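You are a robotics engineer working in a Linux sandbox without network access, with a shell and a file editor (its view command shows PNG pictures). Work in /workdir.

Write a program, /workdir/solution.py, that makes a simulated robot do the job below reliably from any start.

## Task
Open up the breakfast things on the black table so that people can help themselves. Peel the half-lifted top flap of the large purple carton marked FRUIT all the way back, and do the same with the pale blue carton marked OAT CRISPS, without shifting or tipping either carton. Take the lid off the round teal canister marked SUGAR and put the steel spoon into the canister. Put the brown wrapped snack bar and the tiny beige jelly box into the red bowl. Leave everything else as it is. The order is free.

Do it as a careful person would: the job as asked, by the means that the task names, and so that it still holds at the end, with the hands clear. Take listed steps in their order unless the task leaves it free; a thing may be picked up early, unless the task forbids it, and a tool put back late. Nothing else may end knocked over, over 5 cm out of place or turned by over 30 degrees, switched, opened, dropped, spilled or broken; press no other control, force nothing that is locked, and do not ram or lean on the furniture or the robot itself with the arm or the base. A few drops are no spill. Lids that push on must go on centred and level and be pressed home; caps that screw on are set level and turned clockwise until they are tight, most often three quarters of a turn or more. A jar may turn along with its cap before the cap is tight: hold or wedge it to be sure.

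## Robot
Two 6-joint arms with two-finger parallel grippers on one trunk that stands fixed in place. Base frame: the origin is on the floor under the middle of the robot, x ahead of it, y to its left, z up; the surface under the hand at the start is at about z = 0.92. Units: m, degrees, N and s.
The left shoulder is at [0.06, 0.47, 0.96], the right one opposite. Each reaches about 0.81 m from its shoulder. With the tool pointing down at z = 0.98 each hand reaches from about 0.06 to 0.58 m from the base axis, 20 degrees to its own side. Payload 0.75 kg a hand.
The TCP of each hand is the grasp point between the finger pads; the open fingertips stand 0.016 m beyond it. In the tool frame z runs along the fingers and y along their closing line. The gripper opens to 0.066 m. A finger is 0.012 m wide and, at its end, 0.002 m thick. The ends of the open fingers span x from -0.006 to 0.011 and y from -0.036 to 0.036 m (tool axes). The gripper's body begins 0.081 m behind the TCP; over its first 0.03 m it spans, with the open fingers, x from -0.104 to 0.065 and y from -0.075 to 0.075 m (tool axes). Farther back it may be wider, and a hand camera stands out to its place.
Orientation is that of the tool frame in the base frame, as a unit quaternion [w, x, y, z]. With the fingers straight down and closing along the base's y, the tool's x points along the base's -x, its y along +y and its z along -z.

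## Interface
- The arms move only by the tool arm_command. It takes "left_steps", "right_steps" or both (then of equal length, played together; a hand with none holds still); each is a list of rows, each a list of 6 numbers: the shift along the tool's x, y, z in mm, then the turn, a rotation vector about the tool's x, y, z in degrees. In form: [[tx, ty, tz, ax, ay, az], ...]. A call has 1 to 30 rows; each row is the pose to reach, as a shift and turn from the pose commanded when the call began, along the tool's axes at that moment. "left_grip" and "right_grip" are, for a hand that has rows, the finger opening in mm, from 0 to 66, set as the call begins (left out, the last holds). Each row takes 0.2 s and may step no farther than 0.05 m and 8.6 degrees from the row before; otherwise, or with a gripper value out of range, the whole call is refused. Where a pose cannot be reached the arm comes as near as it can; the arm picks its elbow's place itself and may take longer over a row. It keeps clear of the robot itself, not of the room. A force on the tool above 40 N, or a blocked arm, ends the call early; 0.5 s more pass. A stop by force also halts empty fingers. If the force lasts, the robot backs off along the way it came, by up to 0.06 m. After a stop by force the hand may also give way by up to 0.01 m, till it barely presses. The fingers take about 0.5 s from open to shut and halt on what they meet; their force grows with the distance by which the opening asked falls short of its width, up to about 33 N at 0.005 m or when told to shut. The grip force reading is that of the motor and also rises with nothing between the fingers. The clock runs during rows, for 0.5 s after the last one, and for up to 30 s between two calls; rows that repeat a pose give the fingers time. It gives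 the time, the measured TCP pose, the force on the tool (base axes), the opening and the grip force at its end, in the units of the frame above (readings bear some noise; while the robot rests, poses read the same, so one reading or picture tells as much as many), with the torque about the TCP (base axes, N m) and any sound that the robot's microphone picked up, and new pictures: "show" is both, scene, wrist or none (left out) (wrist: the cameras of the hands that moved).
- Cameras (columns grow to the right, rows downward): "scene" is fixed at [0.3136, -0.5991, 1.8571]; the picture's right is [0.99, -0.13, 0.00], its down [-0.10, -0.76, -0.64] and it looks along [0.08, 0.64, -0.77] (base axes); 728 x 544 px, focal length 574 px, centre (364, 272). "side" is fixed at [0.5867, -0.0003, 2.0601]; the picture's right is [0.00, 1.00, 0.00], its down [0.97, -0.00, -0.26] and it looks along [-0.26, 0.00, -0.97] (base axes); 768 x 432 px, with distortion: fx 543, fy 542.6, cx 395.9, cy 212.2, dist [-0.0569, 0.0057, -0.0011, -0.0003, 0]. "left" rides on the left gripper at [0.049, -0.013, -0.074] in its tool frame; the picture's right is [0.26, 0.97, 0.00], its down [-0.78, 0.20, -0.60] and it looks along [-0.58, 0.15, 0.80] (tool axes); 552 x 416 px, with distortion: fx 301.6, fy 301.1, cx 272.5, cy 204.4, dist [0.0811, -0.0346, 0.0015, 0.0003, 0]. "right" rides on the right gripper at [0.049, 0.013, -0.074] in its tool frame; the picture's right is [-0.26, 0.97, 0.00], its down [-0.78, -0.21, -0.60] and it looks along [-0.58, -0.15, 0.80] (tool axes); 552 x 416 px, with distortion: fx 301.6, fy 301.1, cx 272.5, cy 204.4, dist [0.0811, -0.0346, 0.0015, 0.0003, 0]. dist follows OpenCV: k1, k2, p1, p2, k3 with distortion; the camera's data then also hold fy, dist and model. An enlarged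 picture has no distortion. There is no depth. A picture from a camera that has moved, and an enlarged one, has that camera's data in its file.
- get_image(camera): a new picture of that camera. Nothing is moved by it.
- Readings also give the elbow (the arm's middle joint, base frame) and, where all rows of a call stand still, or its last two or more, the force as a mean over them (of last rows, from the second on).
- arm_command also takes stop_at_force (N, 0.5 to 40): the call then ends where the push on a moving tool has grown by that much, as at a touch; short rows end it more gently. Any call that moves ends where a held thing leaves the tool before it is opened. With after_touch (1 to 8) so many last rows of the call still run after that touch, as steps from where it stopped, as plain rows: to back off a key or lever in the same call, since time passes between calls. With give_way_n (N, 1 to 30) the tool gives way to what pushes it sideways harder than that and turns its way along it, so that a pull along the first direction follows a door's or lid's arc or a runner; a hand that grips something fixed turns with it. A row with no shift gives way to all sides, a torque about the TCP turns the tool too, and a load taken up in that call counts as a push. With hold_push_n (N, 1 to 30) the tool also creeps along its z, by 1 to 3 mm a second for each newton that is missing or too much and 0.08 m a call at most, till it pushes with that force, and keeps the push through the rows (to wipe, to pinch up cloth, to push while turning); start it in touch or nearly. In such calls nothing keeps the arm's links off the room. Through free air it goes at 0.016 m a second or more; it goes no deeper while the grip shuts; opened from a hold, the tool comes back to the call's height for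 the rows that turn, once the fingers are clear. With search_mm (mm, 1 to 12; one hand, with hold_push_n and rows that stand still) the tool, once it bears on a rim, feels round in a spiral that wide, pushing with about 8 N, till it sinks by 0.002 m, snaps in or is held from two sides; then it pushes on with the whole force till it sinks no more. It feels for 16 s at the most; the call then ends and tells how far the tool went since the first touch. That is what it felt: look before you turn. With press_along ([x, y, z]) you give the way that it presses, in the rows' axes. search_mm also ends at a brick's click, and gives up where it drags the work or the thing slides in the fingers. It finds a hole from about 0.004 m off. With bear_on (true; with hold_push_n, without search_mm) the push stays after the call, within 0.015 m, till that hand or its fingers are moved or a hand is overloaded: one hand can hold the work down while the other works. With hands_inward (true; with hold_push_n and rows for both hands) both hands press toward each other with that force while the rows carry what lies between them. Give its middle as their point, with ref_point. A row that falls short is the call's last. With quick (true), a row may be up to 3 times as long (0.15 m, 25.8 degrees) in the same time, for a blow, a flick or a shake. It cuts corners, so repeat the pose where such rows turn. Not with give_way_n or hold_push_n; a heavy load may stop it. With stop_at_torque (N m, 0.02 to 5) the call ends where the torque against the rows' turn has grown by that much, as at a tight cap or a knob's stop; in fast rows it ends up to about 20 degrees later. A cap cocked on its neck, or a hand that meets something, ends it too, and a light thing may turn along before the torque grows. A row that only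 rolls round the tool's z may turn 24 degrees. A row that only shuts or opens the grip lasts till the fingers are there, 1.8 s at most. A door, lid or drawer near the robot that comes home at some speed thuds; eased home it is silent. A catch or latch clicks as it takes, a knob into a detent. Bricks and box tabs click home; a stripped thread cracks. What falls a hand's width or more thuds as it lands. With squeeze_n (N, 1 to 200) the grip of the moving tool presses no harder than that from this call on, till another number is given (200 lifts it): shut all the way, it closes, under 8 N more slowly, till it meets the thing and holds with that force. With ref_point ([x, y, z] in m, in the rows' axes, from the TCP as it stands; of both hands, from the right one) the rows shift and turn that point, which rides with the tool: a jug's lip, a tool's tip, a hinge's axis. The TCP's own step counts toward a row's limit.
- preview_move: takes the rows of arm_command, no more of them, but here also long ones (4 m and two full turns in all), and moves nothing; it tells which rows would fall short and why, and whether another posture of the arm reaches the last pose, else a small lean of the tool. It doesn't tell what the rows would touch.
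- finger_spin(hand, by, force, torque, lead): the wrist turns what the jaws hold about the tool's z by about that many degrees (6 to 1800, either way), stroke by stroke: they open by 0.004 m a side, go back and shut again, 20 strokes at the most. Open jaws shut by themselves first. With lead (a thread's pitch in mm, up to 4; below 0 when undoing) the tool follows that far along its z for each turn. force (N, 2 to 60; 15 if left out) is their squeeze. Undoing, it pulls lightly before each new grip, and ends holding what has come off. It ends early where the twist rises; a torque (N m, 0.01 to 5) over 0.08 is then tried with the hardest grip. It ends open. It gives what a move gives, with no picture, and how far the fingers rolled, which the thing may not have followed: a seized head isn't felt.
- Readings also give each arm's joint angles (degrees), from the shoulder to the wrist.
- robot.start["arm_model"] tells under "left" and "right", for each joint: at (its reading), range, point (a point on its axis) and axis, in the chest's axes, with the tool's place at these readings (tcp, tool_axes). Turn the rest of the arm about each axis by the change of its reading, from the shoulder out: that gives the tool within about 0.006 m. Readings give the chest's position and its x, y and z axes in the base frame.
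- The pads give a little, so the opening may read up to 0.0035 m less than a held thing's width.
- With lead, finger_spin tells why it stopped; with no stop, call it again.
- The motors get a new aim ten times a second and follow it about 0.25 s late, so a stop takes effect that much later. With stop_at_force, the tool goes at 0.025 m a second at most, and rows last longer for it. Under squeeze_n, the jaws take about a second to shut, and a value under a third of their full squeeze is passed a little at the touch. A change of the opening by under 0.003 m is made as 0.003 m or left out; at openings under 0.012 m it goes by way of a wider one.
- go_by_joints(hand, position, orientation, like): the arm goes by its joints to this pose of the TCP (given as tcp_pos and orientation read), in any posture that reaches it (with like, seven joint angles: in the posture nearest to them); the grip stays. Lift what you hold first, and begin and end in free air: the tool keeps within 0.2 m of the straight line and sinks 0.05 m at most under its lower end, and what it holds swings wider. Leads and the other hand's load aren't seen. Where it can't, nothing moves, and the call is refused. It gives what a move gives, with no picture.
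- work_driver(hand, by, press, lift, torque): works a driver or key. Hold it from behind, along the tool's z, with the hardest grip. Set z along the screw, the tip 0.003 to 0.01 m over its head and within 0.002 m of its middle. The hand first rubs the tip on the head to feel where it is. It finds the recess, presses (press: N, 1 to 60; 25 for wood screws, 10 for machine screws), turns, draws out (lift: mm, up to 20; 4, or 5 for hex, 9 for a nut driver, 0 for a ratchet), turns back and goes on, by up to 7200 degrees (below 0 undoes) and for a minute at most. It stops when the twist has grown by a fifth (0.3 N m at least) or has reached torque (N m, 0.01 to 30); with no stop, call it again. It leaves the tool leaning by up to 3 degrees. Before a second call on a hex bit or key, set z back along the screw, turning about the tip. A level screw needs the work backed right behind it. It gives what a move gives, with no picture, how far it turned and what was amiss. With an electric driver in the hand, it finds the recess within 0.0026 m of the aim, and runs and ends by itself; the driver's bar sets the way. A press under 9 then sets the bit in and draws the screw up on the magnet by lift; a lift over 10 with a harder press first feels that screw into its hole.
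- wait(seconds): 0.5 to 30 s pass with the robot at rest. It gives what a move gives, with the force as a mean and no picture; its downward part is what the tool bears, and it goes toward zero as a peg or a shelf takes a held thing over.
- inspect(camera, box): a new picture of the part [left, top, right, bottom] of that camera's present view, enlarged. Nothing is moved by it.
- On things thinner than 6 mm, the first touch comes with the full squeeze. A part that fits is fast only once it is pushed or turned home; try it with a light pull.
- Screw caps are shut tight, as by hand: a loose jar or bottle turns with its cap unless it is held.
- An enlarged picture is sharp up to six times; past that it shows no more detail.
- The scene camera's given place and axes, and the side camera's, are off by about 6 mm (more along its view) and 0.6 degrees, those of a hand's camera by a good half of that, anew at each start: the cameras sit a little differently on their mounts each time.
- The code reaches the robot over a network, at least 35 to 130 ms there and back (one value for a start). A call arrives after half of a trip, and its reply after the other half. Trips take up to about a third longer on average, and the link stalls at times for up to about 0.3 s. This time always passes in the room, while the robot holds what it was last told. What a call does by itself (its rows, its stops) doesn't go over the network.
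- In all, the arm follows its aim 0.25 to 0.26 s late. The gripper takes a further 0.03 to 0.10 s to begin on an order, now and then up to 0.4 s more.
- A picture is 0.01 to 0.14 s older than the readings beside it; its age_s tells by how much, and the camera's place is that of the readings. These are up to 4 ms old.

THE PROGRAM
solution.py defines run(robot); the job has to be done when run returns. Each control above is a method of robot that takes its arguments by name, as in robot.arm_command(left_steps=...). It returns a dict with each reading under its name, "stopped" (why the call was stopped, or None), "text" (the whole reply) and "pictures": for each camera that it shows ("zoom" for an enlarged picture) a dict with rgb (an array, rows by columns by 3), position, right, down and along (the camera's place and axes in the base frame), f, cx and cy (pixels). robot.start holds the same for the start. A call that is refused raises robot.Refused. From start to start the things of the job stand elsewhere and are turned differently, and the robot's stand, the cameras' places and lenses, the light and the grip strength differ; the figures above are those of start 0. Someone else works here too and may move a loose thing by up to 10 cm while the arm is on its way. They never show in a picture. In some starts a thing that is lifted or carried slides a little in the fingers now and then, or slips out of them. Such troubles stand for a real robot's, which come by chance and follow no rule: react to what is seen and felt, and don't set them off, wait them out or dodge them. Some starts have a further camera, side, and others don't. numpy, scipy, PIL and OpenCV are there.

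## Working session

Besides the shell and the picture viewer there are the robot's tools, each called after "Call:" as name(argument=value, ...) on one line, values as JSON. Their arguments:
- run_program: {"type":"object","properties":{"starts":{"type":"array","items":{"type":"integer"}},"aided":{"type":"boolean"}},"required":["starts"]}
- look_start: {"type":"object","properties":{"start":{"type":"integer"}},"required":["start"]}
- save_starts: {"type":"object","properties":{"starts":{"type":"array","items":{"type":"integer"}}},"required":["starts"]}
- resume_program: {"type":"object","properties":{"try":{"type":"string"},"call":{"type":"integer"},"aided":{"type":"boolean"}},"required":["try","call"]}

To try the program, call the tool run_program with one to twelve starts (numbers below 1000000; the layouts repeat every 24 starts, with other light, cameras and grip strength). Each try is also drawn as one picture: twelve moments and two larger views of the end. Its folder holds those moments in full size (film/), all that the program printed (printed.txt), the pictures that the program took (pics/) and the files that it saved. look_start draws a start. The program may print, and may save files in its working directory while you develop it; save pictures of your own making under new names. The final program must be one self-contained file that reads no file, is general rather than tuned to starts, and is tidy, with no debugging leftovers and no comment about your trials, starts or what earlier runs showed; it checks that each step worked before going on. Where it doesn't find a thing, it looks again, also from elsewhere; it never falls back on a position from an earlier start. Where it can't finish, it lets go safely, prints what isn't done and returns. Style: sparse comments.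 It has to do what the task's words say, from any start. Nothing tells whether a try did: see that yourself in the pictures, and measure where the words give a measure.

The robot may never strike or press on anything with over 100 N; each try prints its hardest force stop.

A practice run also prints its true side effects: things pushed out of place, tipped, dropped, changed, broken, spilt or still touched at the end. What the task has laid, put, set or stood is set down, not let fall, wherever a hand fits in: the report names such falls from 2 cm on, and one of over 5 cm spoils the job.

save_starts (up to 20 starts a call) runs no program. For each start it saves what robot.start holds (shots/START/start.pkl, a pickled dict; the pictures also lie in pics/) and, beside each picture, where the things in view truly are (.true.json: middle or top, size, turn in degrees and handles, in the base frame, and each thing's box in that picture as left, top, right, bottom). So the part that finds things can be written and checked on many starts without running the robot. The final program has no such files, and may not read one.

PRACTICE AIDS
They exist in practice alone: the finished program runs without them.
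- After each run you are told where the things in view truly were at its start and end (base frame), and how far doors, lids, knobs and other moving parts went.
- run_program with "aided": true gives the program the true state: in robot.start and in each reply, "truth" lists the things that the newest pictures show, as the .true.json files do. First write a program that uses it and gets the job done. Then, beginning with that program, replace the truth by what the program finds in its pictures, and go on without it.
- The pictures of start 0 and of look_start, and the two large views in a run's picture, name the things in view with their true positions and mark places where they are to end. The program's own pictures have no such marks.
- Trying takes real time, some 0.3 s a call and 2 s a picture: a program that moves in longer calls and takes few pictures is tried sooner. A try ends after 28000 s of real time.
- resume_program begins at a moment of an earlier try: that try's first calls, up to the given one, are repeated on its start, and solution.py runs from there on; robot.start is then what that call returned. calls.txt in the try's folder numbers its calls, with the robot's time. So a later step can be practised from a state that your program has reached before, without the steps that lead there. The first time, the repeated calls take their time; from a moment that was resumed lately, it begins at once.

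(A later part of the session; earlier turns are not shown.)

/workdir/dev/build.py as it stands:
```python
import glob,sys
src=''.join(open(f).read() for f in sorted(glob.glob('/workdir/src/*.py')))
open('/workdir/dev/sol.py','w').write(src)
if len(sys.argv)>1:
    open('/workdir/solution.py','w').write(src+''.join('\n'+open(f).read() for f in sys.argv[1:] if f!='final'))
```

```bash
cd /workdir && python3 dev/build.py final && wc -l solution.py src/* && ls runs | tail -20
```

```text
  1663 solution.py
   100 src/a_head.py
   115 src/b_things.py
   183 src/c_view.py
   110 src/d_find.py
    52 src/e_kinematics.py
   294 src/f_arm.py
   232 src/g_world.py
   212 src/h_plan.py
   365 src/i_job.py
  3326 total
022_start17
022_start18
022_start19
022_start23
022_start24
022_start25
022_start27
022_start44
023_start49
023_start50
023_start52
023_start53
023_start54
023_start55
023_start57
023_start62
024_start72
024_start75
024_start80
024_start82
```

```bash
cd /workdir && cat src/i_job.py
```

```text
# ---------------------------------------------------------------- the job

# Poses of the left hand to look from, as x, y, z, azimuth, pitch and roll; the right hand mirrors them.
SURVEY = [(0.21, 0.28, 1.22, -35, 80, 0), (0.32, 0.41, 1.24, -35, 70, 60), (0.36, 0.36, 1.23, 10, 75, 100)]
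SEARCH = [(0.33, 0.17, 1.24, -45, 65, 0), (0.5, 0.33, 1.24, -15, 60, 0), (0.48, 0.42, 1.24, -5, 62, 80)]
HANDS = {'bar': 'right', 'jelly': 'right', 'oat': 'right', 'fruit': 'left', 'lid': 'left', 'spoon': 'left'}
GOALS = {'bar': ('bowl', 'jelly'), 'jelly': ('bowl', 'bar'), 'lid': ('table',), 'spoon': ('canister',)}
TASKS = {'bar': 'snack bar into the bowl', 'jelly': 'jelly box into the bowl', 'oat': 'flap of the oat carton',
         'fruit': 'flap of the fruit carton', 'lid': 'lid off the canister', 'spoon': 'spoon into the canister'}
SQUEEZE = {'jelly': 2.5, 'bar': 14}
ROUNDS, TRIES = 3, 6


class Job:
    def __init__(self, robot):
        self.robot, self.world = robot, World(robot)
        self.things, self.arms = self.world.things, self.world.arms
        self.arm, self.held, self.clutter = self.arms['right'], None, None
        self.unsure, self.spoon_in = set(), False
        self.deeper = dict.fromkeys(CARTONS, 0.0)

    def done(self, name):
        thing = self.things.get(name)
        if name == 'spoon':
            return self.spoon_in
        if name in self.unsure or self.held or self.mark(name) != name:
            return False
        if name == 'lid':
            return thing is None or not thing.inside
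        if name in CARTONS:
            return thing is not None and thing.flap > FLAP_OPEN - (3 if self.deeper[name] < 0.0035 else 9) * DEG
        return thing is not None and thing.inside == 'bowl'

    def mark(self, name):
        """The thing to watch for a step: the lid counts as part of the canister until it has been lifted."""
        return 'canister' if name == 'lid' and self.things.get('canister', self.world.models['canister']).covered else name

    def park(self, arm):
        if norm(arm.read - arm.home) > 0.2:
            arm.travel(arm.home + arm.error[:6])

    def use(self, arm):
        if arm is not self.arm:
            self.park(self.arm)
        self.arm = arm

    # Looking

    def study(self, views, names):
        found = self.world.study(views, names)
        self.unsure -= set(found)
        return found

    def snaps(self, *cameras):
        return [self.world.snap(name) for name in (*cameras, *self.world.fixed)]

    def tour(self, poses):
        """Views of the table from the fixed cameras and from both hands."""
        self.park(self.arm)
        views = self.snaps()
        for arm in [self.arm] if self.held else self.arms.values():
            self.use(arm)
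            for x, y, z, azimuth, pitch, roll in poses:
                axes = pointing(azimuth * arm.side * DEG, pitch * DEG, roll * arm.side * DEG)
                arm.travel(arm.solve(np.array([x, y * arm.side, z]), axes))
                views.append(self.world.snap(arm.name))
        return views

    def survey(self):
        views = self.tour(SURVEY)
        for arm in self.arms.values():
            arm.find_lens([view for view in views if view.camera is arm])
        names = set(COLOUR) - {'lid'}
        missing = names - set(self.study(views, names))
        if missing:
            self.study(self.tour(SEARCH), missing)
        self.clutter = self.world.clutter(views, 0.066)

    def glance(self):
        """Let the fixed cameras tell whether anything has been moved."""
        before = {name: thing for name, thing in self.things.items() if not thing.inside and name not in self.unsure}
        self.world.study(self.snaps(), before)
        moved = {name for name, thing in before.items() if not thing.near(self.things[name])}
        self.unsure |= {name for name, thing in self.things.items() if moved & {name, thing.inside}}

    def look(self, name, may_be_hidden=False):
        """Make sure that a thing is still where it was."""
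        before, views = self.things[name], self.snaps(self.arm.name)
        if not self.study(views, [name]) and (not may_be_hidden or self.world.shown(before, views)):
            self.unsure.add(name)
            raise Setback(f'the {name} is not in view')
        if not before.near(self.things[name]):
            for other in [each for each in self.things.values() if each.inside == name]:
                self.world.put(replace(other, pos=other.pos + self.things[name].pos - before.pos), 0.005)
            raise Setback(f'the {name} has moved')

    def face(self, thing, axes=None):
        """Bring the hand's camera to where it sees the whole thing, if possible with these tool axes."""
        arm, points = self.arm, thing.outline()
        choices = [(abs(pitch - 75) / 200 + abs(roll) / 1000, pointing(arm.bearing(thing.pos), pitch * DEG, roll * DEG))
                   for pitch in (35, 50, 65, 80) for roll in range(-150, 151, 50)]
        if axes is not None:
            choices = [(norm(turn_vector(each @ axes.T)) / 5, each) for each in [axes] + [each for _, each in choices]]
        arm.travel(arm.vantage(points[::len(points) // 30 + 1], choices, (thing.name, thing.inside)))

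    def find(self, name):
        """Look again for a thing whose place is in doubt: from close by, then from all around."""
        if name in self.things and name not in self.unsure:
            return
        last = self.things.get(name, self.world.models[name])
        if in_work_area(last.pos, 0.05):
            if norm(last.pos - self.arm.shoulder) > 0.72 and not self.held:
                self.use(min(self.arms.values(), key=lambda arm: norm(last.pos - arm.shoulder)))
            self.face(self.things.get(last.inside, last))
            if name in self.study(self.snaps(self.arm.name), [name, last.inside]):
                return
        if name not in (*LANDMARKS, *CARTONS):
            self.world.lose(last)
        if not any(self.study(self.tour(poses), [name]) for poses in (SURVEY, SEARCH)):
            self.unsure.discard(name)
            raise Impasse(f'the {name} was not found')

    def check_spoon(self):
        """Look into the canister, from several sides if need be, for a spoon that was last held near it."""
        pos = self.things['canister'].pos
        if 'spoon' in self.things or norm(self.world.models['spoon'].pos - pos) > 0.16:
            return
        self.things['canister'].with_spoon = True
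        mouth = replace(self.world.models['lid'], name='canister', covered=False, pos=pos + UP * 0.03)
        for roll in (0, 90, -90):
            self.face(mouth, pointing(self.arm.bearing(pos), 75 * DEG, roll * DEG) if roll else None)
            views = self.snaps(self.arm.name)
            self.spoon_in = bool(self.study(views, ['canister'])) and self.world.shows_handle(views[0])
            if self.spoon_in:
                return
        self.things['canister'].with_spoon = False

    def verify(self, name):
        """Settle all doubts about the things of a step and about those that may be in its way."""
        for vessel in set(GOALS.get(name, ())[:1]) - {'table'}:
            self.find(vessel)
        if name == 'spoon':
            self.check_spoon()
        if not self.done(name):
            self.find(self.mark(name))
        for other in sorted(self.unsure & set(self.things)):
            self.find(other)

    # The flaps

    def open_flap(self, name, style):
        arm = self.arm
        arm.travel(arm.solve(*flap_poses(arm, self.things[name], style)[0]))
        self.look(name)
        arm.glide(*flap_poses(arm, self.things[name], style)[:2], 0.012)
        self.look(name)
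        carton = self.things[name]
        poses = flap_poses(arm, carton, style)
        arm.grip(0)
        arm.settle(poses[1], 0.003)
        self.world.pushed.add(name)
        self.unsure.add(name)
        for start, end in zip(poses[1:-2], poses[2:-1]):
            arm.glide(start, end, 0.0055)
        for _ in range(9):
            pos, axes = arm.pose
            x, _, z = carton.local(pos + axes @ flap_tip(axes)[1]) - np.multiply(carton.size, [0.5, 0, 1])
            left = z - x * np.tan(np.pi - FLAP_OPEN) + 0.0009 + min(self.deeper[name], 0.003)
            if left < 0.0007:
                break
            arm.nod(min(left, 0.0035))
        self.things[name] = replace(carton, flap=FLAP_OPEN)
        arm.nod(-0.022)
        arm.line(arm.pose[0] + UP * 0.02 - axes[:, 2] * 0.03)
        arm.travel(arm.solve(*poses[0]))
        self.look(name)
        short = FLAP_OPEN - self.things[name].flap
        if short < 18 * DEG:
            self.deeper[name] += np.clip(x * short, 0.001, 0.0025)

    # Taking and putting

    def target(self, name):
        if self.mark(name) == name:
            return self.things[name]
        return replace(self.world.models[name], pos=self.things['canister'].pos + UP * LID_SEAT, inside='canister')

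    def rests(self, arm, thing, goal):
        if goal == 'table':
            return rests_on_table(arm, thing, *self.clutter)
        if goal == 'canister':
            return rests_in_canister(self.things[goal])
        other = self.things.get(GOALS[thing.name][1])
        return rests_in_bowl(thing, self.things[goal], other if other and other.inside else None)

    def pick(self, name, hold):
        arm, mark = self.arm, self.mark(name)
        if name == 'spoon':
            self.face(self.things[name], hold.poses(self.things[name])[0][1])
            self.look(mark)
        arm.travel(arm.solve(*hold.poses(self.target(name))[0]))
        self.look(mark)
        hover, grasp = hold.poses(self.target(name))
        arm.line(*hover)
        arm.glide(hover, poses_between(hover, grasp, 2)[1], 0.012)
        self.look(mark)
        thing = self.target(name)
        hover, grasp = hold.poses(thing)
        half = poses_between(hover, grasp, 2)[1]
        arm.line(*half, grip=hold.opening)
        if arm.glide(half, grasp, 0.005, 0.005) > 0.008:
            raise Setback(f'something is in the way to the {name}')
        if name in ('lid', 'spoon'):
            arm.sink(grasp[0][2] - 0.0005)
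        hold = replace(hold, point=hold.point + UP * (arm.pose[0] - grasp[0]))
        self.held = thing, hold
        if name == 'jelly':
            arm.grip(0, 1)
        if not self.holding():
            raise Setback(f'the fingers missed the {name}')
        arm.load = hold.load(thing)
        self.world.lose(thing)
        if name == 'lid':
            self.things['canister'].covered = False
        arm.line(arm.pose[0] + UP * 0.022, stride=0.008)
        arm.line(*hover, stride=0.015)

    def holding(self):
        """Shut the fingers and tell whether the thing is between them."""
        name = self.held[0].name
        self.arm.grip(0, SQUEEZE.get(name, 200))
        return self.arm.opening > (0.0008 if name == 'spoon' else 0.012)

    def let_go(self, wider):
        self.unsure.add(self.mark(self.held[0].name))
        self.arm.load, self.held = None, None
        self.arm.grip(self.arm.opening + wider)

    def place(self, thing, hold):
        arm, name, goal = self.arm, thing.name, GOALS[thing.name][0]
        if goal != 'table':
            if goal == 'canister' and not self.study(self.snaps(), [goal]):
                self.unsure.add(goal)
            self.find(goal)
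        way, _ = best_rest(arm, thing, hold, self.rests(arm, thing, goal), GOALS[name])
        if way is None:
            goal = 'table'
            way, _ = best_rest(arm, thing, hold, self.rests(arm, thing, goal), (goal,))
        if way is None:
            raise Impasse(f'there is no way to put the {name} down')
        above, rest = way
        low = poses_between(above, rest, int(norm(above[0] - rest[0]) / 0.024))[-2]
        vessel = self.things.get(goal)

        def updated(pose):
            return pose if vessel is None else (pose[0] + self.things[goal].pos - vessel.pos, pose[1])

        arm.travel(arm.solve(*above))
        if vessel:
            self.look(goal, may_be_hidden=goal == 'canister')
        arm.line(*updated(above))
        blocked = arm.glide(updated(above), updated(low), 0.012, 0.009)
        if vessel:
            self.look(goal, may_be_hidden=goal == 'canister')
        if blocked or arm.glide(updated(low), updated(rest), 0.0045, 0.005) > (0.03 if vessel else 0.008):
            points, clutter = self.clutter
            clutter[norm(points - hold.left(thing, *rest).pos) < 0.04] = 1
            raise Setback(f'something is in the way of the {name}')
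        if not self.holding():
            raise Setback(f'the {name} has slipped')
        if goal == 'canister':
            self.world.lose(replace(thing, pos=vessel.pos))
        else:
            self.world.put(replace(hold.left(thing, *updated(rest)), inside=goal if vessel else ''))
        self.let_go(0.016 if goal == 'bowl' else 0.028)
        arm.line(*backed_off(*arm.pose), stride=0.012)

    def put_back(self):
        """Set down what is held: where it was taken, or else straight below."""
        arm, (thing, hold) = self.arm, self.held
        hover, grasp = hold.poses(thing)
        if self.safely(arm.travel, arm.solve(*hover)):
            grasp = np.r_[arm.pose[0][:2], grasp[0][2] - thing.pos[2] + TABLE], arm.pose[1]
        self.safely(arm.glide, arm.pose, grasp, 0.006, 0.005)
        self.world.lose(hold.left(thing, *arm.pose))
        self.let_go(0.028)
        arm.withdraw()

    def recover(self):
        """After a setback: open the fingers if they have nothing to carry, and get clear."""
        arm = self.arm
        if self.held and (arm.load is None or not self.holding()):
            thing, hold = self.held
            if arm.load is not None:
                self.world.lose(hold.left(thing, *arm.pose))
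            self.let_go(hold.opening - arm.opening)
        arm.withdraw()

    # The steps

    def plan(self, name):
        """Choose the arm for a step and return its way of doing it. A thing in an awkward place first goes to a better one."""
        arms = sorted(self.arms.values(), key=lambda arm: arm.name != HANDS[name])
        for goal, arm in product(dict.fromkeys([GOALS.get(name), ('table',)]), arms):
            if name in CARTONS:
                plan = flap_style(arm, self.things[name])
            else:
                plan = best_hold(arm, self.target(name), self.rests(arm, self.target(name), goal[0]), goal)
            if plan:
                self.use(arm)
                return plan
        raise Impasse(f'neither arm can get at the {name}')

    def step(self, name):
        if not self.held:
            self.verify(name)
            if self.done(name):
                return
            (self.open_flap if name in CARTONS else self.pick)(name, self.plan(name))
        if self.held:
            self.place(*self.held)
        self.verify(name)

    def safely(self, action, *arguments):
        """Do something; returns the trouble that ended it, if any."""
        try:
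            action(*arguments)
        except (Setback, self.robot.Refused) as trouble:
            print(f'Setback: {trouble}')
            return trouble

    def attempt(self, name):
        self.safely(self.use, self.arms[HANDS[name]])
        self.glance()
        for _ in range(TRIES):
            trouble = self.safely(self.step, name)
            if trouble:
                self.safely(self.recover)
            if self.done(name) or isinstance(trouble, Impasse):
                break
        if self.held:
            self.safely(self.put_back)

    def insist(self, action, *arguments):
        for _ in range(3):
            if not self.safely(action, *arguments):
                return True
            self.safely(self.recover)
        return False

    def run(self):
        if self.insist(self.survey):
            for name in list(HANDS) * ROUNDS:
                if not self.done(name) and (name != 'spoon' or self.done('lid')):
                    self.attempt(name)
        for self.arm in self.arms.values():
            self.insist(self.park, self.arm)
        left = [task for name, task in TASKS.items() if not self.done(name)]
        print(f'Not done: {", ".join(left)}.' if left else 'All done.')


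def run(robot):
    Job(robot).run()
```

```bash
cd /workdir && cat src/a_head.py src/b_things.py src/c_view.py
```

```text
"""Open two cartons and the sugar canister, put the spoon in it, fill the red bowl."""
from copy import copy
from dataclasses import dataclass, replace
from itertools import product

import cv2
import numpy as np
from scipy import ndimage
from scipy.spatial.transform import Rotation

DEG = np.pi / 180
UP = np.array([0, 0, 1.0])
TABLE = 0.92
WORK_AREA = np.array([[0.24, -0.56], [0.78, 0.52]])


# ---------------------------------------------------------------- geometry

def rot(axis, angle):
    c, s = np.cos(angle), np.sin(angle)
    i, j = (axis + 1) % 3, (axis + 2) % 3
    m = np.eye(3)
    m[i, i], m[i, j], m[j, i], m[j, j] = c, -s, s, c
    return m


def turn(vector):
    return Rotation.from_rotvec(vector).as_matrix()


def turn_vector(matrix):
    return Rotation.from_matrix(matrix).as_rotvec()


def norm(v):
    return np.linalg.norm(v, axis=-1)


def wrap(angle, period=2 * np.pi):
    return (angle + period / 2) % period - period / 2


def lathe(profile, n=32):
    a = np.linspace(0, 2 * np.pi, n, endpoint=False)
    return np.vstack([np.c_[r * np.cos(a), r * np.sin(a), np.full(n, z)] for r, z in profile])


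def block(dx, dy, dz):
    return np.array(list(product((-dx / 2, dx / 2), (-dy / 2, dy / 2), (0, dz))))


def line_gap(points, corners):
    """Distance from each point to a line through these corners."""
    start, along = corners[:-1], np.diff(corners, axis=0)
    offset = points[:, None] - start
    share = np.clip((offset * along).sum(2) / (along ** 2).sum(1), 0, 1)
    return norm(offset - share[..., None] * along).min(1)


def in_work_area(pos, margin=0.0):
    return ((pos[..., :2] > WORK_AREA[0] - margin) & (pos[..., :2] < WORK_AREA[1] + margin)).all(-1)


def table_grid(cell, margin):
    (x0, y0), (x1, y1) = WORK_AREA + [[-margin], [margin]]
    y, x = np.meshgrid(np.arange(y0, y1, cell), np.arange(x0, x1, cell))
    return np.stack([x, y, np.full_like(x, TABLE)], -1)


def climb(score, start, steps, levels=5):
    """Pattern search for a maximum."""
    x, steps = np.array(start, float), np.diag(steps)
    best = score(x)
    for _ in range(levels):
        for _ in range(20):
            before = best
            for step in (*steps, *-steps):
                value = score(x + step)
                if value > best:
                    x, best = x + step, value
            if best == before:
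                break
        steps = steps / 2
    return x, best


def cheapest(options, extra):
    """Of (cost, item) pairs the item, or None, for which cost + extra(item) is least, and that sum."""
    best, total = None, np.inf
    for cost, item in sorted(options, key=lambda option: option[0]):
        if cost >= total:
            break
        cost += extra(item)
        if cost < total:
            best, total = item, cost
    return best, total


def squeeze_cost(gap, least, plenty=0.025):
    return np.inf if gap < least else max(0, plenty - gap) * 30


# ---------------------------------------------------------------- the things

CARTONS = ('fruit', 'oat')
SIZES = {'fruit': (0.053, 0.235, 0.191), 'oat': (0.049, 0.186, 0.198), 'bar': (0.125, 0.034, 0.021),
         'jelly': (0.054, 0.029, 0.050), 'spoon': (0.189, 0.039, 0.018)}
FLAP_AJAR, FLAP_OPEN = 40 * DEG, 170 * DEG
# Round things as radius against height; the spoon as height and half width along its length.
PROFILES = {'canister': np.array([(0, 0), (0.053, 0), (0.053, 0.135)]),
            'lid': np.array([(0.0555, 0), (0.0555, 0.015), (0.048, 0.0205), (0.025, 0.025), (0, 0.0265)]),
            'bowl': np.array([(0, 0), (0.03, 0), (0.042, 0.005), (0.0585, 0.02), (0.0685, 0.04), (0.0755, 0.047), (0.0755, 0.05)])}
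KNOB = np.array([(0.005, 0.032), (0.0105, 0.037), (0.0105, 0.041), (0.008, 0.044)])
LID_SEAT = 0.121
SPOON = np.array([(-0.094, 0.002, 0.0055), (-0.07, 0.003, 0.0055), (-0.026, 0.008, 0.004), (0.025, 0.016, 0.0025)])
SHAPES = {name: lathe(profile) for name, profile in PROFILES.items()}
SHAPES.update(
    knob=lathe(KNOB, 16), rim=lathe([(0.0517, 0.135)]),
    belly=lathe(PROFILES['bowl'][:-2]), lip=lathe(PROFILES['bowl'][-2:]),
    scoop=lathe([(1, 0.012), (0.5, 0.002)], 16) * [0.031, 0.0195, 1] + [0.0635, 0, 0],
    stem=np.array([(x, side * half, z) for x, z, half in SPOON for side in (-1, 1)]),
    bar=np.vstack([block(0.084, 0.024, 0.021), block(0.09, 0.034, 0.011) + UP * 0.005, block(0.125, 0.03, 0) + UP * 0.0105]))
COLOUR = {'bowl': 'red', 'canister': 'teal', 'fruit': 'purple', 'oat': 'pale blue', 'lid': 'teal',
          'bar': 'brown', 'jelly': 'beige', 'spoon': 'steel'}


@dataclass
class Thing:
    """A thing with the middle of its foot at pos. A carton's flap is hinged along its +x side."""
    name: str
    pos: np.ndarray
    yaw: float = 0.0
    size: tuple = ()
    flap: float = FLAP_AJAR
    covered: bool = True
    with_spoon: bool = False
    inside: str = ''
    quality: float = 0.0
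    seen: float = 0.0

    def world(self, points):
        return np.asarray(points) @ rot(2, self.yaw).T + self.pos

    def local(self, points):
        return (points - self.pos) @ rot(2, self.yaw)

    def shifted(self, change):
        x, y, yaw, flap = change
        return replace(self, pos=self.pos + [x, y, 0], yaw=self.yaw + yaw, flap=self.flap + flap)

    def near(self, other):
        return norm(self.pos - other.pos) < 0.012 and abs(wrap(self.yaw - other.yaw)) < 10 * DEG and self.size == other.size

    def flap_section(self):
        """Hinge, free edge and edge of the tuck tab, as x and z."""
        width, _, height = self.size
        angles = self.flap - np.array([0, 105 * DEG])
        parts = np.c_[-np.cos(angles), np.sin(angles)] * [[width], [0.0135]]
        return np.cumsum([(width / 2 - 0.0005, height), *parts], axis=0)

    def shells(self):
        """Convex pieces that together give the thing's outline."""
        if self.name in CARTONS:
            halves = self.size[1] / 2 - np.array([0.001, 0.001, 0.007])
            flap = [(x, side * half, z) for (x, z), half in zip(self.flap_section(), halves) for side in (-1, 1)]
            return [block(*self.size), np.array(flap)]
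        if self.name == 'jelly':
            return [block(*self.size)]
        if self.name == 'canister' and self.covered:
            return [SHAPES['canister'], SHAPES['lid'] + UP * LID_SEAT]
        pieces = {'bowl': ('belly', 'lip'), 'spoon': ('scoop', 'stem')}
        return [SHAPES[piece] for piece in pieces.get(self.name, [self.name])]

    def details(self, eye):
        """Outlines that show inside the thing's own from this point of its frame."""
        if self.name in CARTONS and eye[0] < -0.06:
            return [block(*self.size)[:4]]
        if self.name == 'canister':
            return [SHAPES['knob'] + UP * LID_SEAT if self.covered else SHAPES['rim']]
        return [SHAPES['knob']] * (self.name == 'lid')

    def outline(self):
        return self.world(np.vstack(self.shells()))

    def patches(self):
        """Convex patches of colour as (points, colour, weight); a weight of -1 cuts a hole."""
        colour = COLOUR[self.name]
        if self.name == 'spoon':
            return [(self.world(shell), colour, weight) for shell, weight in zip(self.shells(), (1, 2))]
        if self.name in CARTONS and self.flap > 2 * FLAP_AJAR:
            body = self.world(block(*self.size))
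            return [(body, colour, 1), (body[1::2], colour, -1)]
        patches = [(self.outline(), colour, 1)]
        if self.name == 'canister' and not self.covered:
            patches.append((self.world(SHAPES['rim']), colour, -1))
        if self.name == 'lid':
            patches.append((self.world(SHAPES['knob']), 'brown', 3))
        return patches

    def gap(self, points):
        """Distance from each point to the thing."""
        x, y, z = self.local(points).T
        if self.name in PROFILES:
            section = np.c_[np.hypot(x, y), z]
            gap = line_gap(section, PROFILES[self.name]) - 0.002
            if self.with_spoon:
                gap = np.minimum(gap, line_gap(section, np.array([(0, 0.17), (0.06, 0.17), (0.04, 0.135)])) - 0.02)
            if self.name == 'canister' and self.covered:
                gap = np.minimum(gap, replace(self, name='lid', pos=self.pos + UP * LID_SEAT).gap(points))
            return np.minimum(gap, norm(section - [0, 0.036]) - 0.011) if self.name == 'lid' else gap
        beyond = np.c_[abs(x), abs(y), z] - np.multiply(self.size, [0.5, 0.5, 1])
        gap = norm(np.maximum(beyond, 0)) + np.minimum(beyond.max(1), 0)
        if self.name in CARTONS:
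            gap = np.minimum(gap, np.hypot(line_gap(np.c_[x, z], self.flap_section()), np.maximum(beyond[:, 1], 0)))
        return gap


# ---------------------------------------------------------------- pictures

# Hue range in degrees, saturation range, and least brightness as a multiple of the table's.
COLOURS = {'purple': (245, 300, 0.17, 1, 0.4), 'pale blue': (165, 225, 0.1, 0.38, 1.1),
           'teal': (165, 200, 0.38, 1, 0.5), 'red': (-15, 11, 0.3, 1, 0.6), 'brown': (12, 42, 0.28, 1, 0.6),
           'beige': (12, 55, 0.1, 0.42, 1.5), 'tan': (12, 55, 0.13, 0.42, 0.7)}


class View:
    """A picture without distortion, with its camera and its colour classes."""

    def __init__(self, picture):
        self.origin = np.array(picture['position'], float)
        self.axes = np.array([picture['right'], picture['down'], picture['along']], float)
        self.focal = np.array([picture['f'], picture.get('fy', picture['f'])])
        self.centre = np.array([picture['cx'], picture['cy']])
        rgb = np.asarray(picture['rgb'], np.float32)
        self.shape = rgb.shape[:2]
        self.hidden = np.zeros(self.shape, bool)
        if picture.get('dist') is not None:
            k = np.vstack([np.c_[np.diag(self.focal), self.centre], UP])
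            maps = cv2.initUndistortRectifyMap(k, np.array(picture['dist'], float), None, k, self.shape[::-1], cv2.CV_32FC1)
            self.hidden = cv2.remap(np.ones(self.shape, np.float32), *maps, cv2.INTER_LINEAR) < 0.99
            rgb = cv2.remap(rgb, *maps, cv2.INTER_LINEAR, borderMode=cv2.BORDER_REPLICATE)
        self.rgb = cv2.GaussianBlur(rgb, (0, 0), 0.7)
        self.tone = np.sqrt(self.rgb)
        self.masks = {}

    def depth(self, points):
        return (points - self.origin) @ self.axes[2]

    def pixel_size(self, point):
        return max(norm(point - self.origin), 0.1) / self.focal[0]

    def project(self, points):
        q = (points - self.origin) @ self.axes.T
        return np.clip(q[..., :2] / np.maximum(q[..., 2:], 0.01) * self.focal + self.centre, -9000, 9000)

    def on_plane(self, pixel, z):
        ray = np.append((np.asarray(pixel) - self.centre) / self.focal, 1) @ self.axes
        return self.origin + ray * (z - self.origin[2]) / min(ray[2], -1e-3)

    def sample(self, image, pixels, outside=0):
        u, v = (np.atleast_2d(pixels[..., k]).astype(np.float32) for k in (0, 1))
        return cv2.remap(np.asarray(image, np.float32), u, v, cv2.INTER_LINEAR, borderValue=(outside,) * 3)

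    def hull(self, points):
        return cv2.convexHull(np.int32(self.project(points) * 16))[:, 0]

    def region(self, points, grow=0.0):
        """Mask of the convex hull of the points, grown by a length in metres."""
        mask = np.zeros(self.shape, np.uint8)
        if self.depth(points).max() > 0.02:
            hull = self.hull(points)
            cv2.fillConvexPoly(mask, hull, 1, shift=4)
            if grow:
                cv2.polylines(mask, [hull], True, 1, int(2 * grow / self.pixel_size(points.mean(0))) + 1, shift=4)
        return mask > 0

    def silhouette(self, thing, grow=0.0):
        return np.any([self.region(thing.world(shell), grow) for shell in thing.shells()], axis=0)

    def total(self, image, points):
        hull = self.hull(points)
        low = np.clip(hull.min(0) // 16, 0, self.shape[::-1])
        high = np.clip(hull.max(0) // 16 + 2, 0, self.shape[::-1])
        if (high <= low).any() or self.depth(points[0]) < 0.02:
            return 0.0
        mask = np.zeros((high - low)[::-1], np.uint8)
        cv2.fillConvexPoly(mask, np.int32(hull - low * 16), 1, shift=4)
        return float((image[low[1]:high[1], low[0]:high[0]] * mask).sum())

    def hide_balls(self, centres, radii):
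        mask = self.hidden.astype(np.uint8)
        for pixel, depth, radius in zip(self.project(centres), self.depth(centres), radii):
            if depth > 0.05:
                cv2.circle(mask, tuple(np.int32(pixel)), int(radius * self.focal[0] / depth), 1, -1)
        self.hidden = mask > 0

    def classify(self):
        """Balance the colours on the table top and sort the pixels into classes."""
        self.table = self.region(block(0.74, 1.1, 0) + [0.62, -0.1, TABLE])
        pixels = self.rgb[self.table & ~self.hidden]
        pixels = pixels[(np.ptp(pixels, axis=1) < 0.25 * pixels.max(1)) & (pixels.max(1) < 125)]
        grey = np.median(pixels, 0) if len(pixels) > 3000 else np.array([68, 65, 61.0])
        glare = np.clip((self.rgb.max(2, keepdims=True) - 225) / 25, 0, 1)
        gain = grey.mean() / grey * (1 - glare) + glare
        self.balanced = np.float32(self.rgb * gain / np.clip(grey.mean(), 55, 75))
        hue, sat, val = cv2.split(cv2.cvtColor(self.balanced, cv2.COLOR_RGB2HSV))
        for name, (h0, h1, s0, s1, v0) in COLOURS.items():
            self.masks[name] = ((hue - h0) % 360 < h1 - h0) & (sat > s0) & (sat <= s1) & (val > v0)
        self.masks['beige'] |= (sat < 0.2) & (val > 2.4) & (~self.masks['pale blue'] | (self.rgb[..., 0] > self.rgb[..., 2]))
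        self.masks['bare'] = (sat * np.minimum(val, 1) < 0.13) & (val < 2.1)

    def contrast(self):
        """How far each pixel departs from its surroundings, where 1 is a clear departure."""
        if 'contrast' not in self.masks:
            shrink = min(1, (self.origin[2] - TABLE) * 1.1 / self.focal[0] / 0.0025)
            small = cv2.resize(np.uint8(np.clip(self.balanced * 60, 0, 255)), None, fx=shrink, fy=shrink, interpolation=cv2.INTER_AREA)
            around = cv2.resize(cv2.medianBlur(small, 23), self.shape[::-1]) / np.float32(60)
            change = np.log((self.balanced + 0.3) / (around + 0.3))
            light = change.mean(2)
            self.masks['contrast'] = np.maximum(light / 0.2, -light / 0.35) + norm(change - light[..., None]) / 0.12
        return self.masks['contrast']

    def evidence(self, colour):
        """Per pixel: +1 for a thing of this colour, -1 against it."""
        if colour == 'steel':
            return np.minimum(self.contrast(), 1) * 2 - 1
        weight = np.where(self.masks['bare'], -1, -0.3).astype(np.float32)
        if colour in ('purple', 'pale blue'):
            weight[self.masks['beige'] | self.masks['brown']] = 0.3
        if colour == 'pale blue':
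            weight[self.masks['purple'] | self.masks['teal']] = -0.6
        if colour == 'beige':
            weight[self.masks['tan']], weight[self.masks['red']] = 0.15, -1
        weight[self.masks[colour]] = 1
        if colour == 'pale blue':
            weight[~self.table & self.masks[colour]] = 0.2
        return weight

    def edges(self, pixels, normals, reach):
        """The offset along each normal to the clearest edge nearby, and whether there is one."""
        steps = np.arange(-reach - 0.75, reach + 0.8, 0.25)
        lines = pixels[:, None] + normals[:, None] * steps[:, None]
        tangents = normals[:, None, ::-1] * [1, -1]
        profile = sum(self.sample(self.tone, lines + k * tangents) for k in (-2, 0, 2)) / 3
        slope, steps = norm(profile[:, 6:] - profile[:, :-6]), steps[3:-3]
        k = (np.minimum(slope, 1 + slope / 4) * np.exp(-0.5 * (steps / reach) ** 2)).argmax(1)
        return steps[k], (slope.max(1) > 0.3) & (abs(steps[k]) < reach)

    def crease(self, ends, hidden):
        """How clear an edge runs between two points, in the part that is in sight."""
        line = self.project(np.linspace(*ends, 40))
        across = (line[-1] - line[0])[::-1] * [1, -1] / max(norm(line[-1] - line[0]), 1)
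        steps = np.r_[-1:1:5j] * max(1, 0.002 / self.pixel_size(ends.mean(0)))
        near, far = (self.sample(self.tone, line + (steps[:, None, None] + side) * across) for side in (-1, 1))
        seen = self.sample(hidden, line, 1)[0] < 0.5
        return (norm((near - far)[:, seen].sum(1)).max() * seen.sum()) ** 0.5 / len(line)

    def ridge(self, ends, hidden):
        """How clearly a thin bar between two points stands out from a ground that is alike on both its sides."""
        line = self.project(np.linspace(*ends, 24))
        along = line[-1] - line[0]
        across = along[::-1] * [0.009, -0.009] / max(norm(along), 1) / self.pixel_size(ends.mean(0))
        strips = np.array([line - across, line, line + across])
        seen = self.sample(hidden, strips, 1).max(0) < 0.5
        if seen.sum() < 7 or seen.mean() * norm(along) < 20:
            return 0.0
        left, middle, right = self.sample(self.tone, strips[:, seen])
        return np.median(np.minimum(norm(middle - left), norm(middle - right)) - norm(left - right))

    def contour(self, thing, hidden):
        """Points on the thing's visible outlines, as a mix of its corners, and their normals in the picture."""
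        shells = [thing.world(shell) for shell in thing.shells()]
        pieces = shells + [thing.world(detail) for detail in thing.details(thing.local(self.origin))]
        corners = np.vstack(pieces)
        mixes, normals, first = [np.zeros((0, len(corners)))], [np.zeros((0, 2))], 0
        for number, piece in enumerate(pieces):
            first += len(piece)
            if self.depth(piece).min() < 0.02:
                continue
            order = cv2.convexHull(np.float32(self.project(piece)), returnPoints=False)[:, 0] + first - len(piece)
            after = np.roll(order, -1)
            sides = self.project(corners[after]) - self.project(corners[order])
            length = np.r_[0, np.cumsum(norm(sides))]
            at = np.arange(2, length[-1], max(5, length[-1] / 200))
            k = np.searchsorted(length, at) - 1
            share = (at - length[k]) / norm(sides)[k]
            mix = np.zeros((len(at), len(corners)))
            mix[range(len(at)), order[k]], mix[range(len(at)), after[k]] = 1 - share, share
            normal = sides[k, ::-1] * [1, -1] / norm(sides)[k, None]
            covered = hidden
            if number < len(shells):
                covered = np.any([hidden] + [self.region(other) for other in shells if other is not piece], axis=0)
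            if len(at):
                pixels = self.project(mix @ corners)
                free = self.sample(covered, pixels + 3 * normal, 1)[0] + self.sample(hidden, pixels - 3 * normal, 1)[0] < 0.1
                mixes.append(mix[free])
                normals.append(normal[free])
        return np.vstack(mixes), np.vstack(normals)
```

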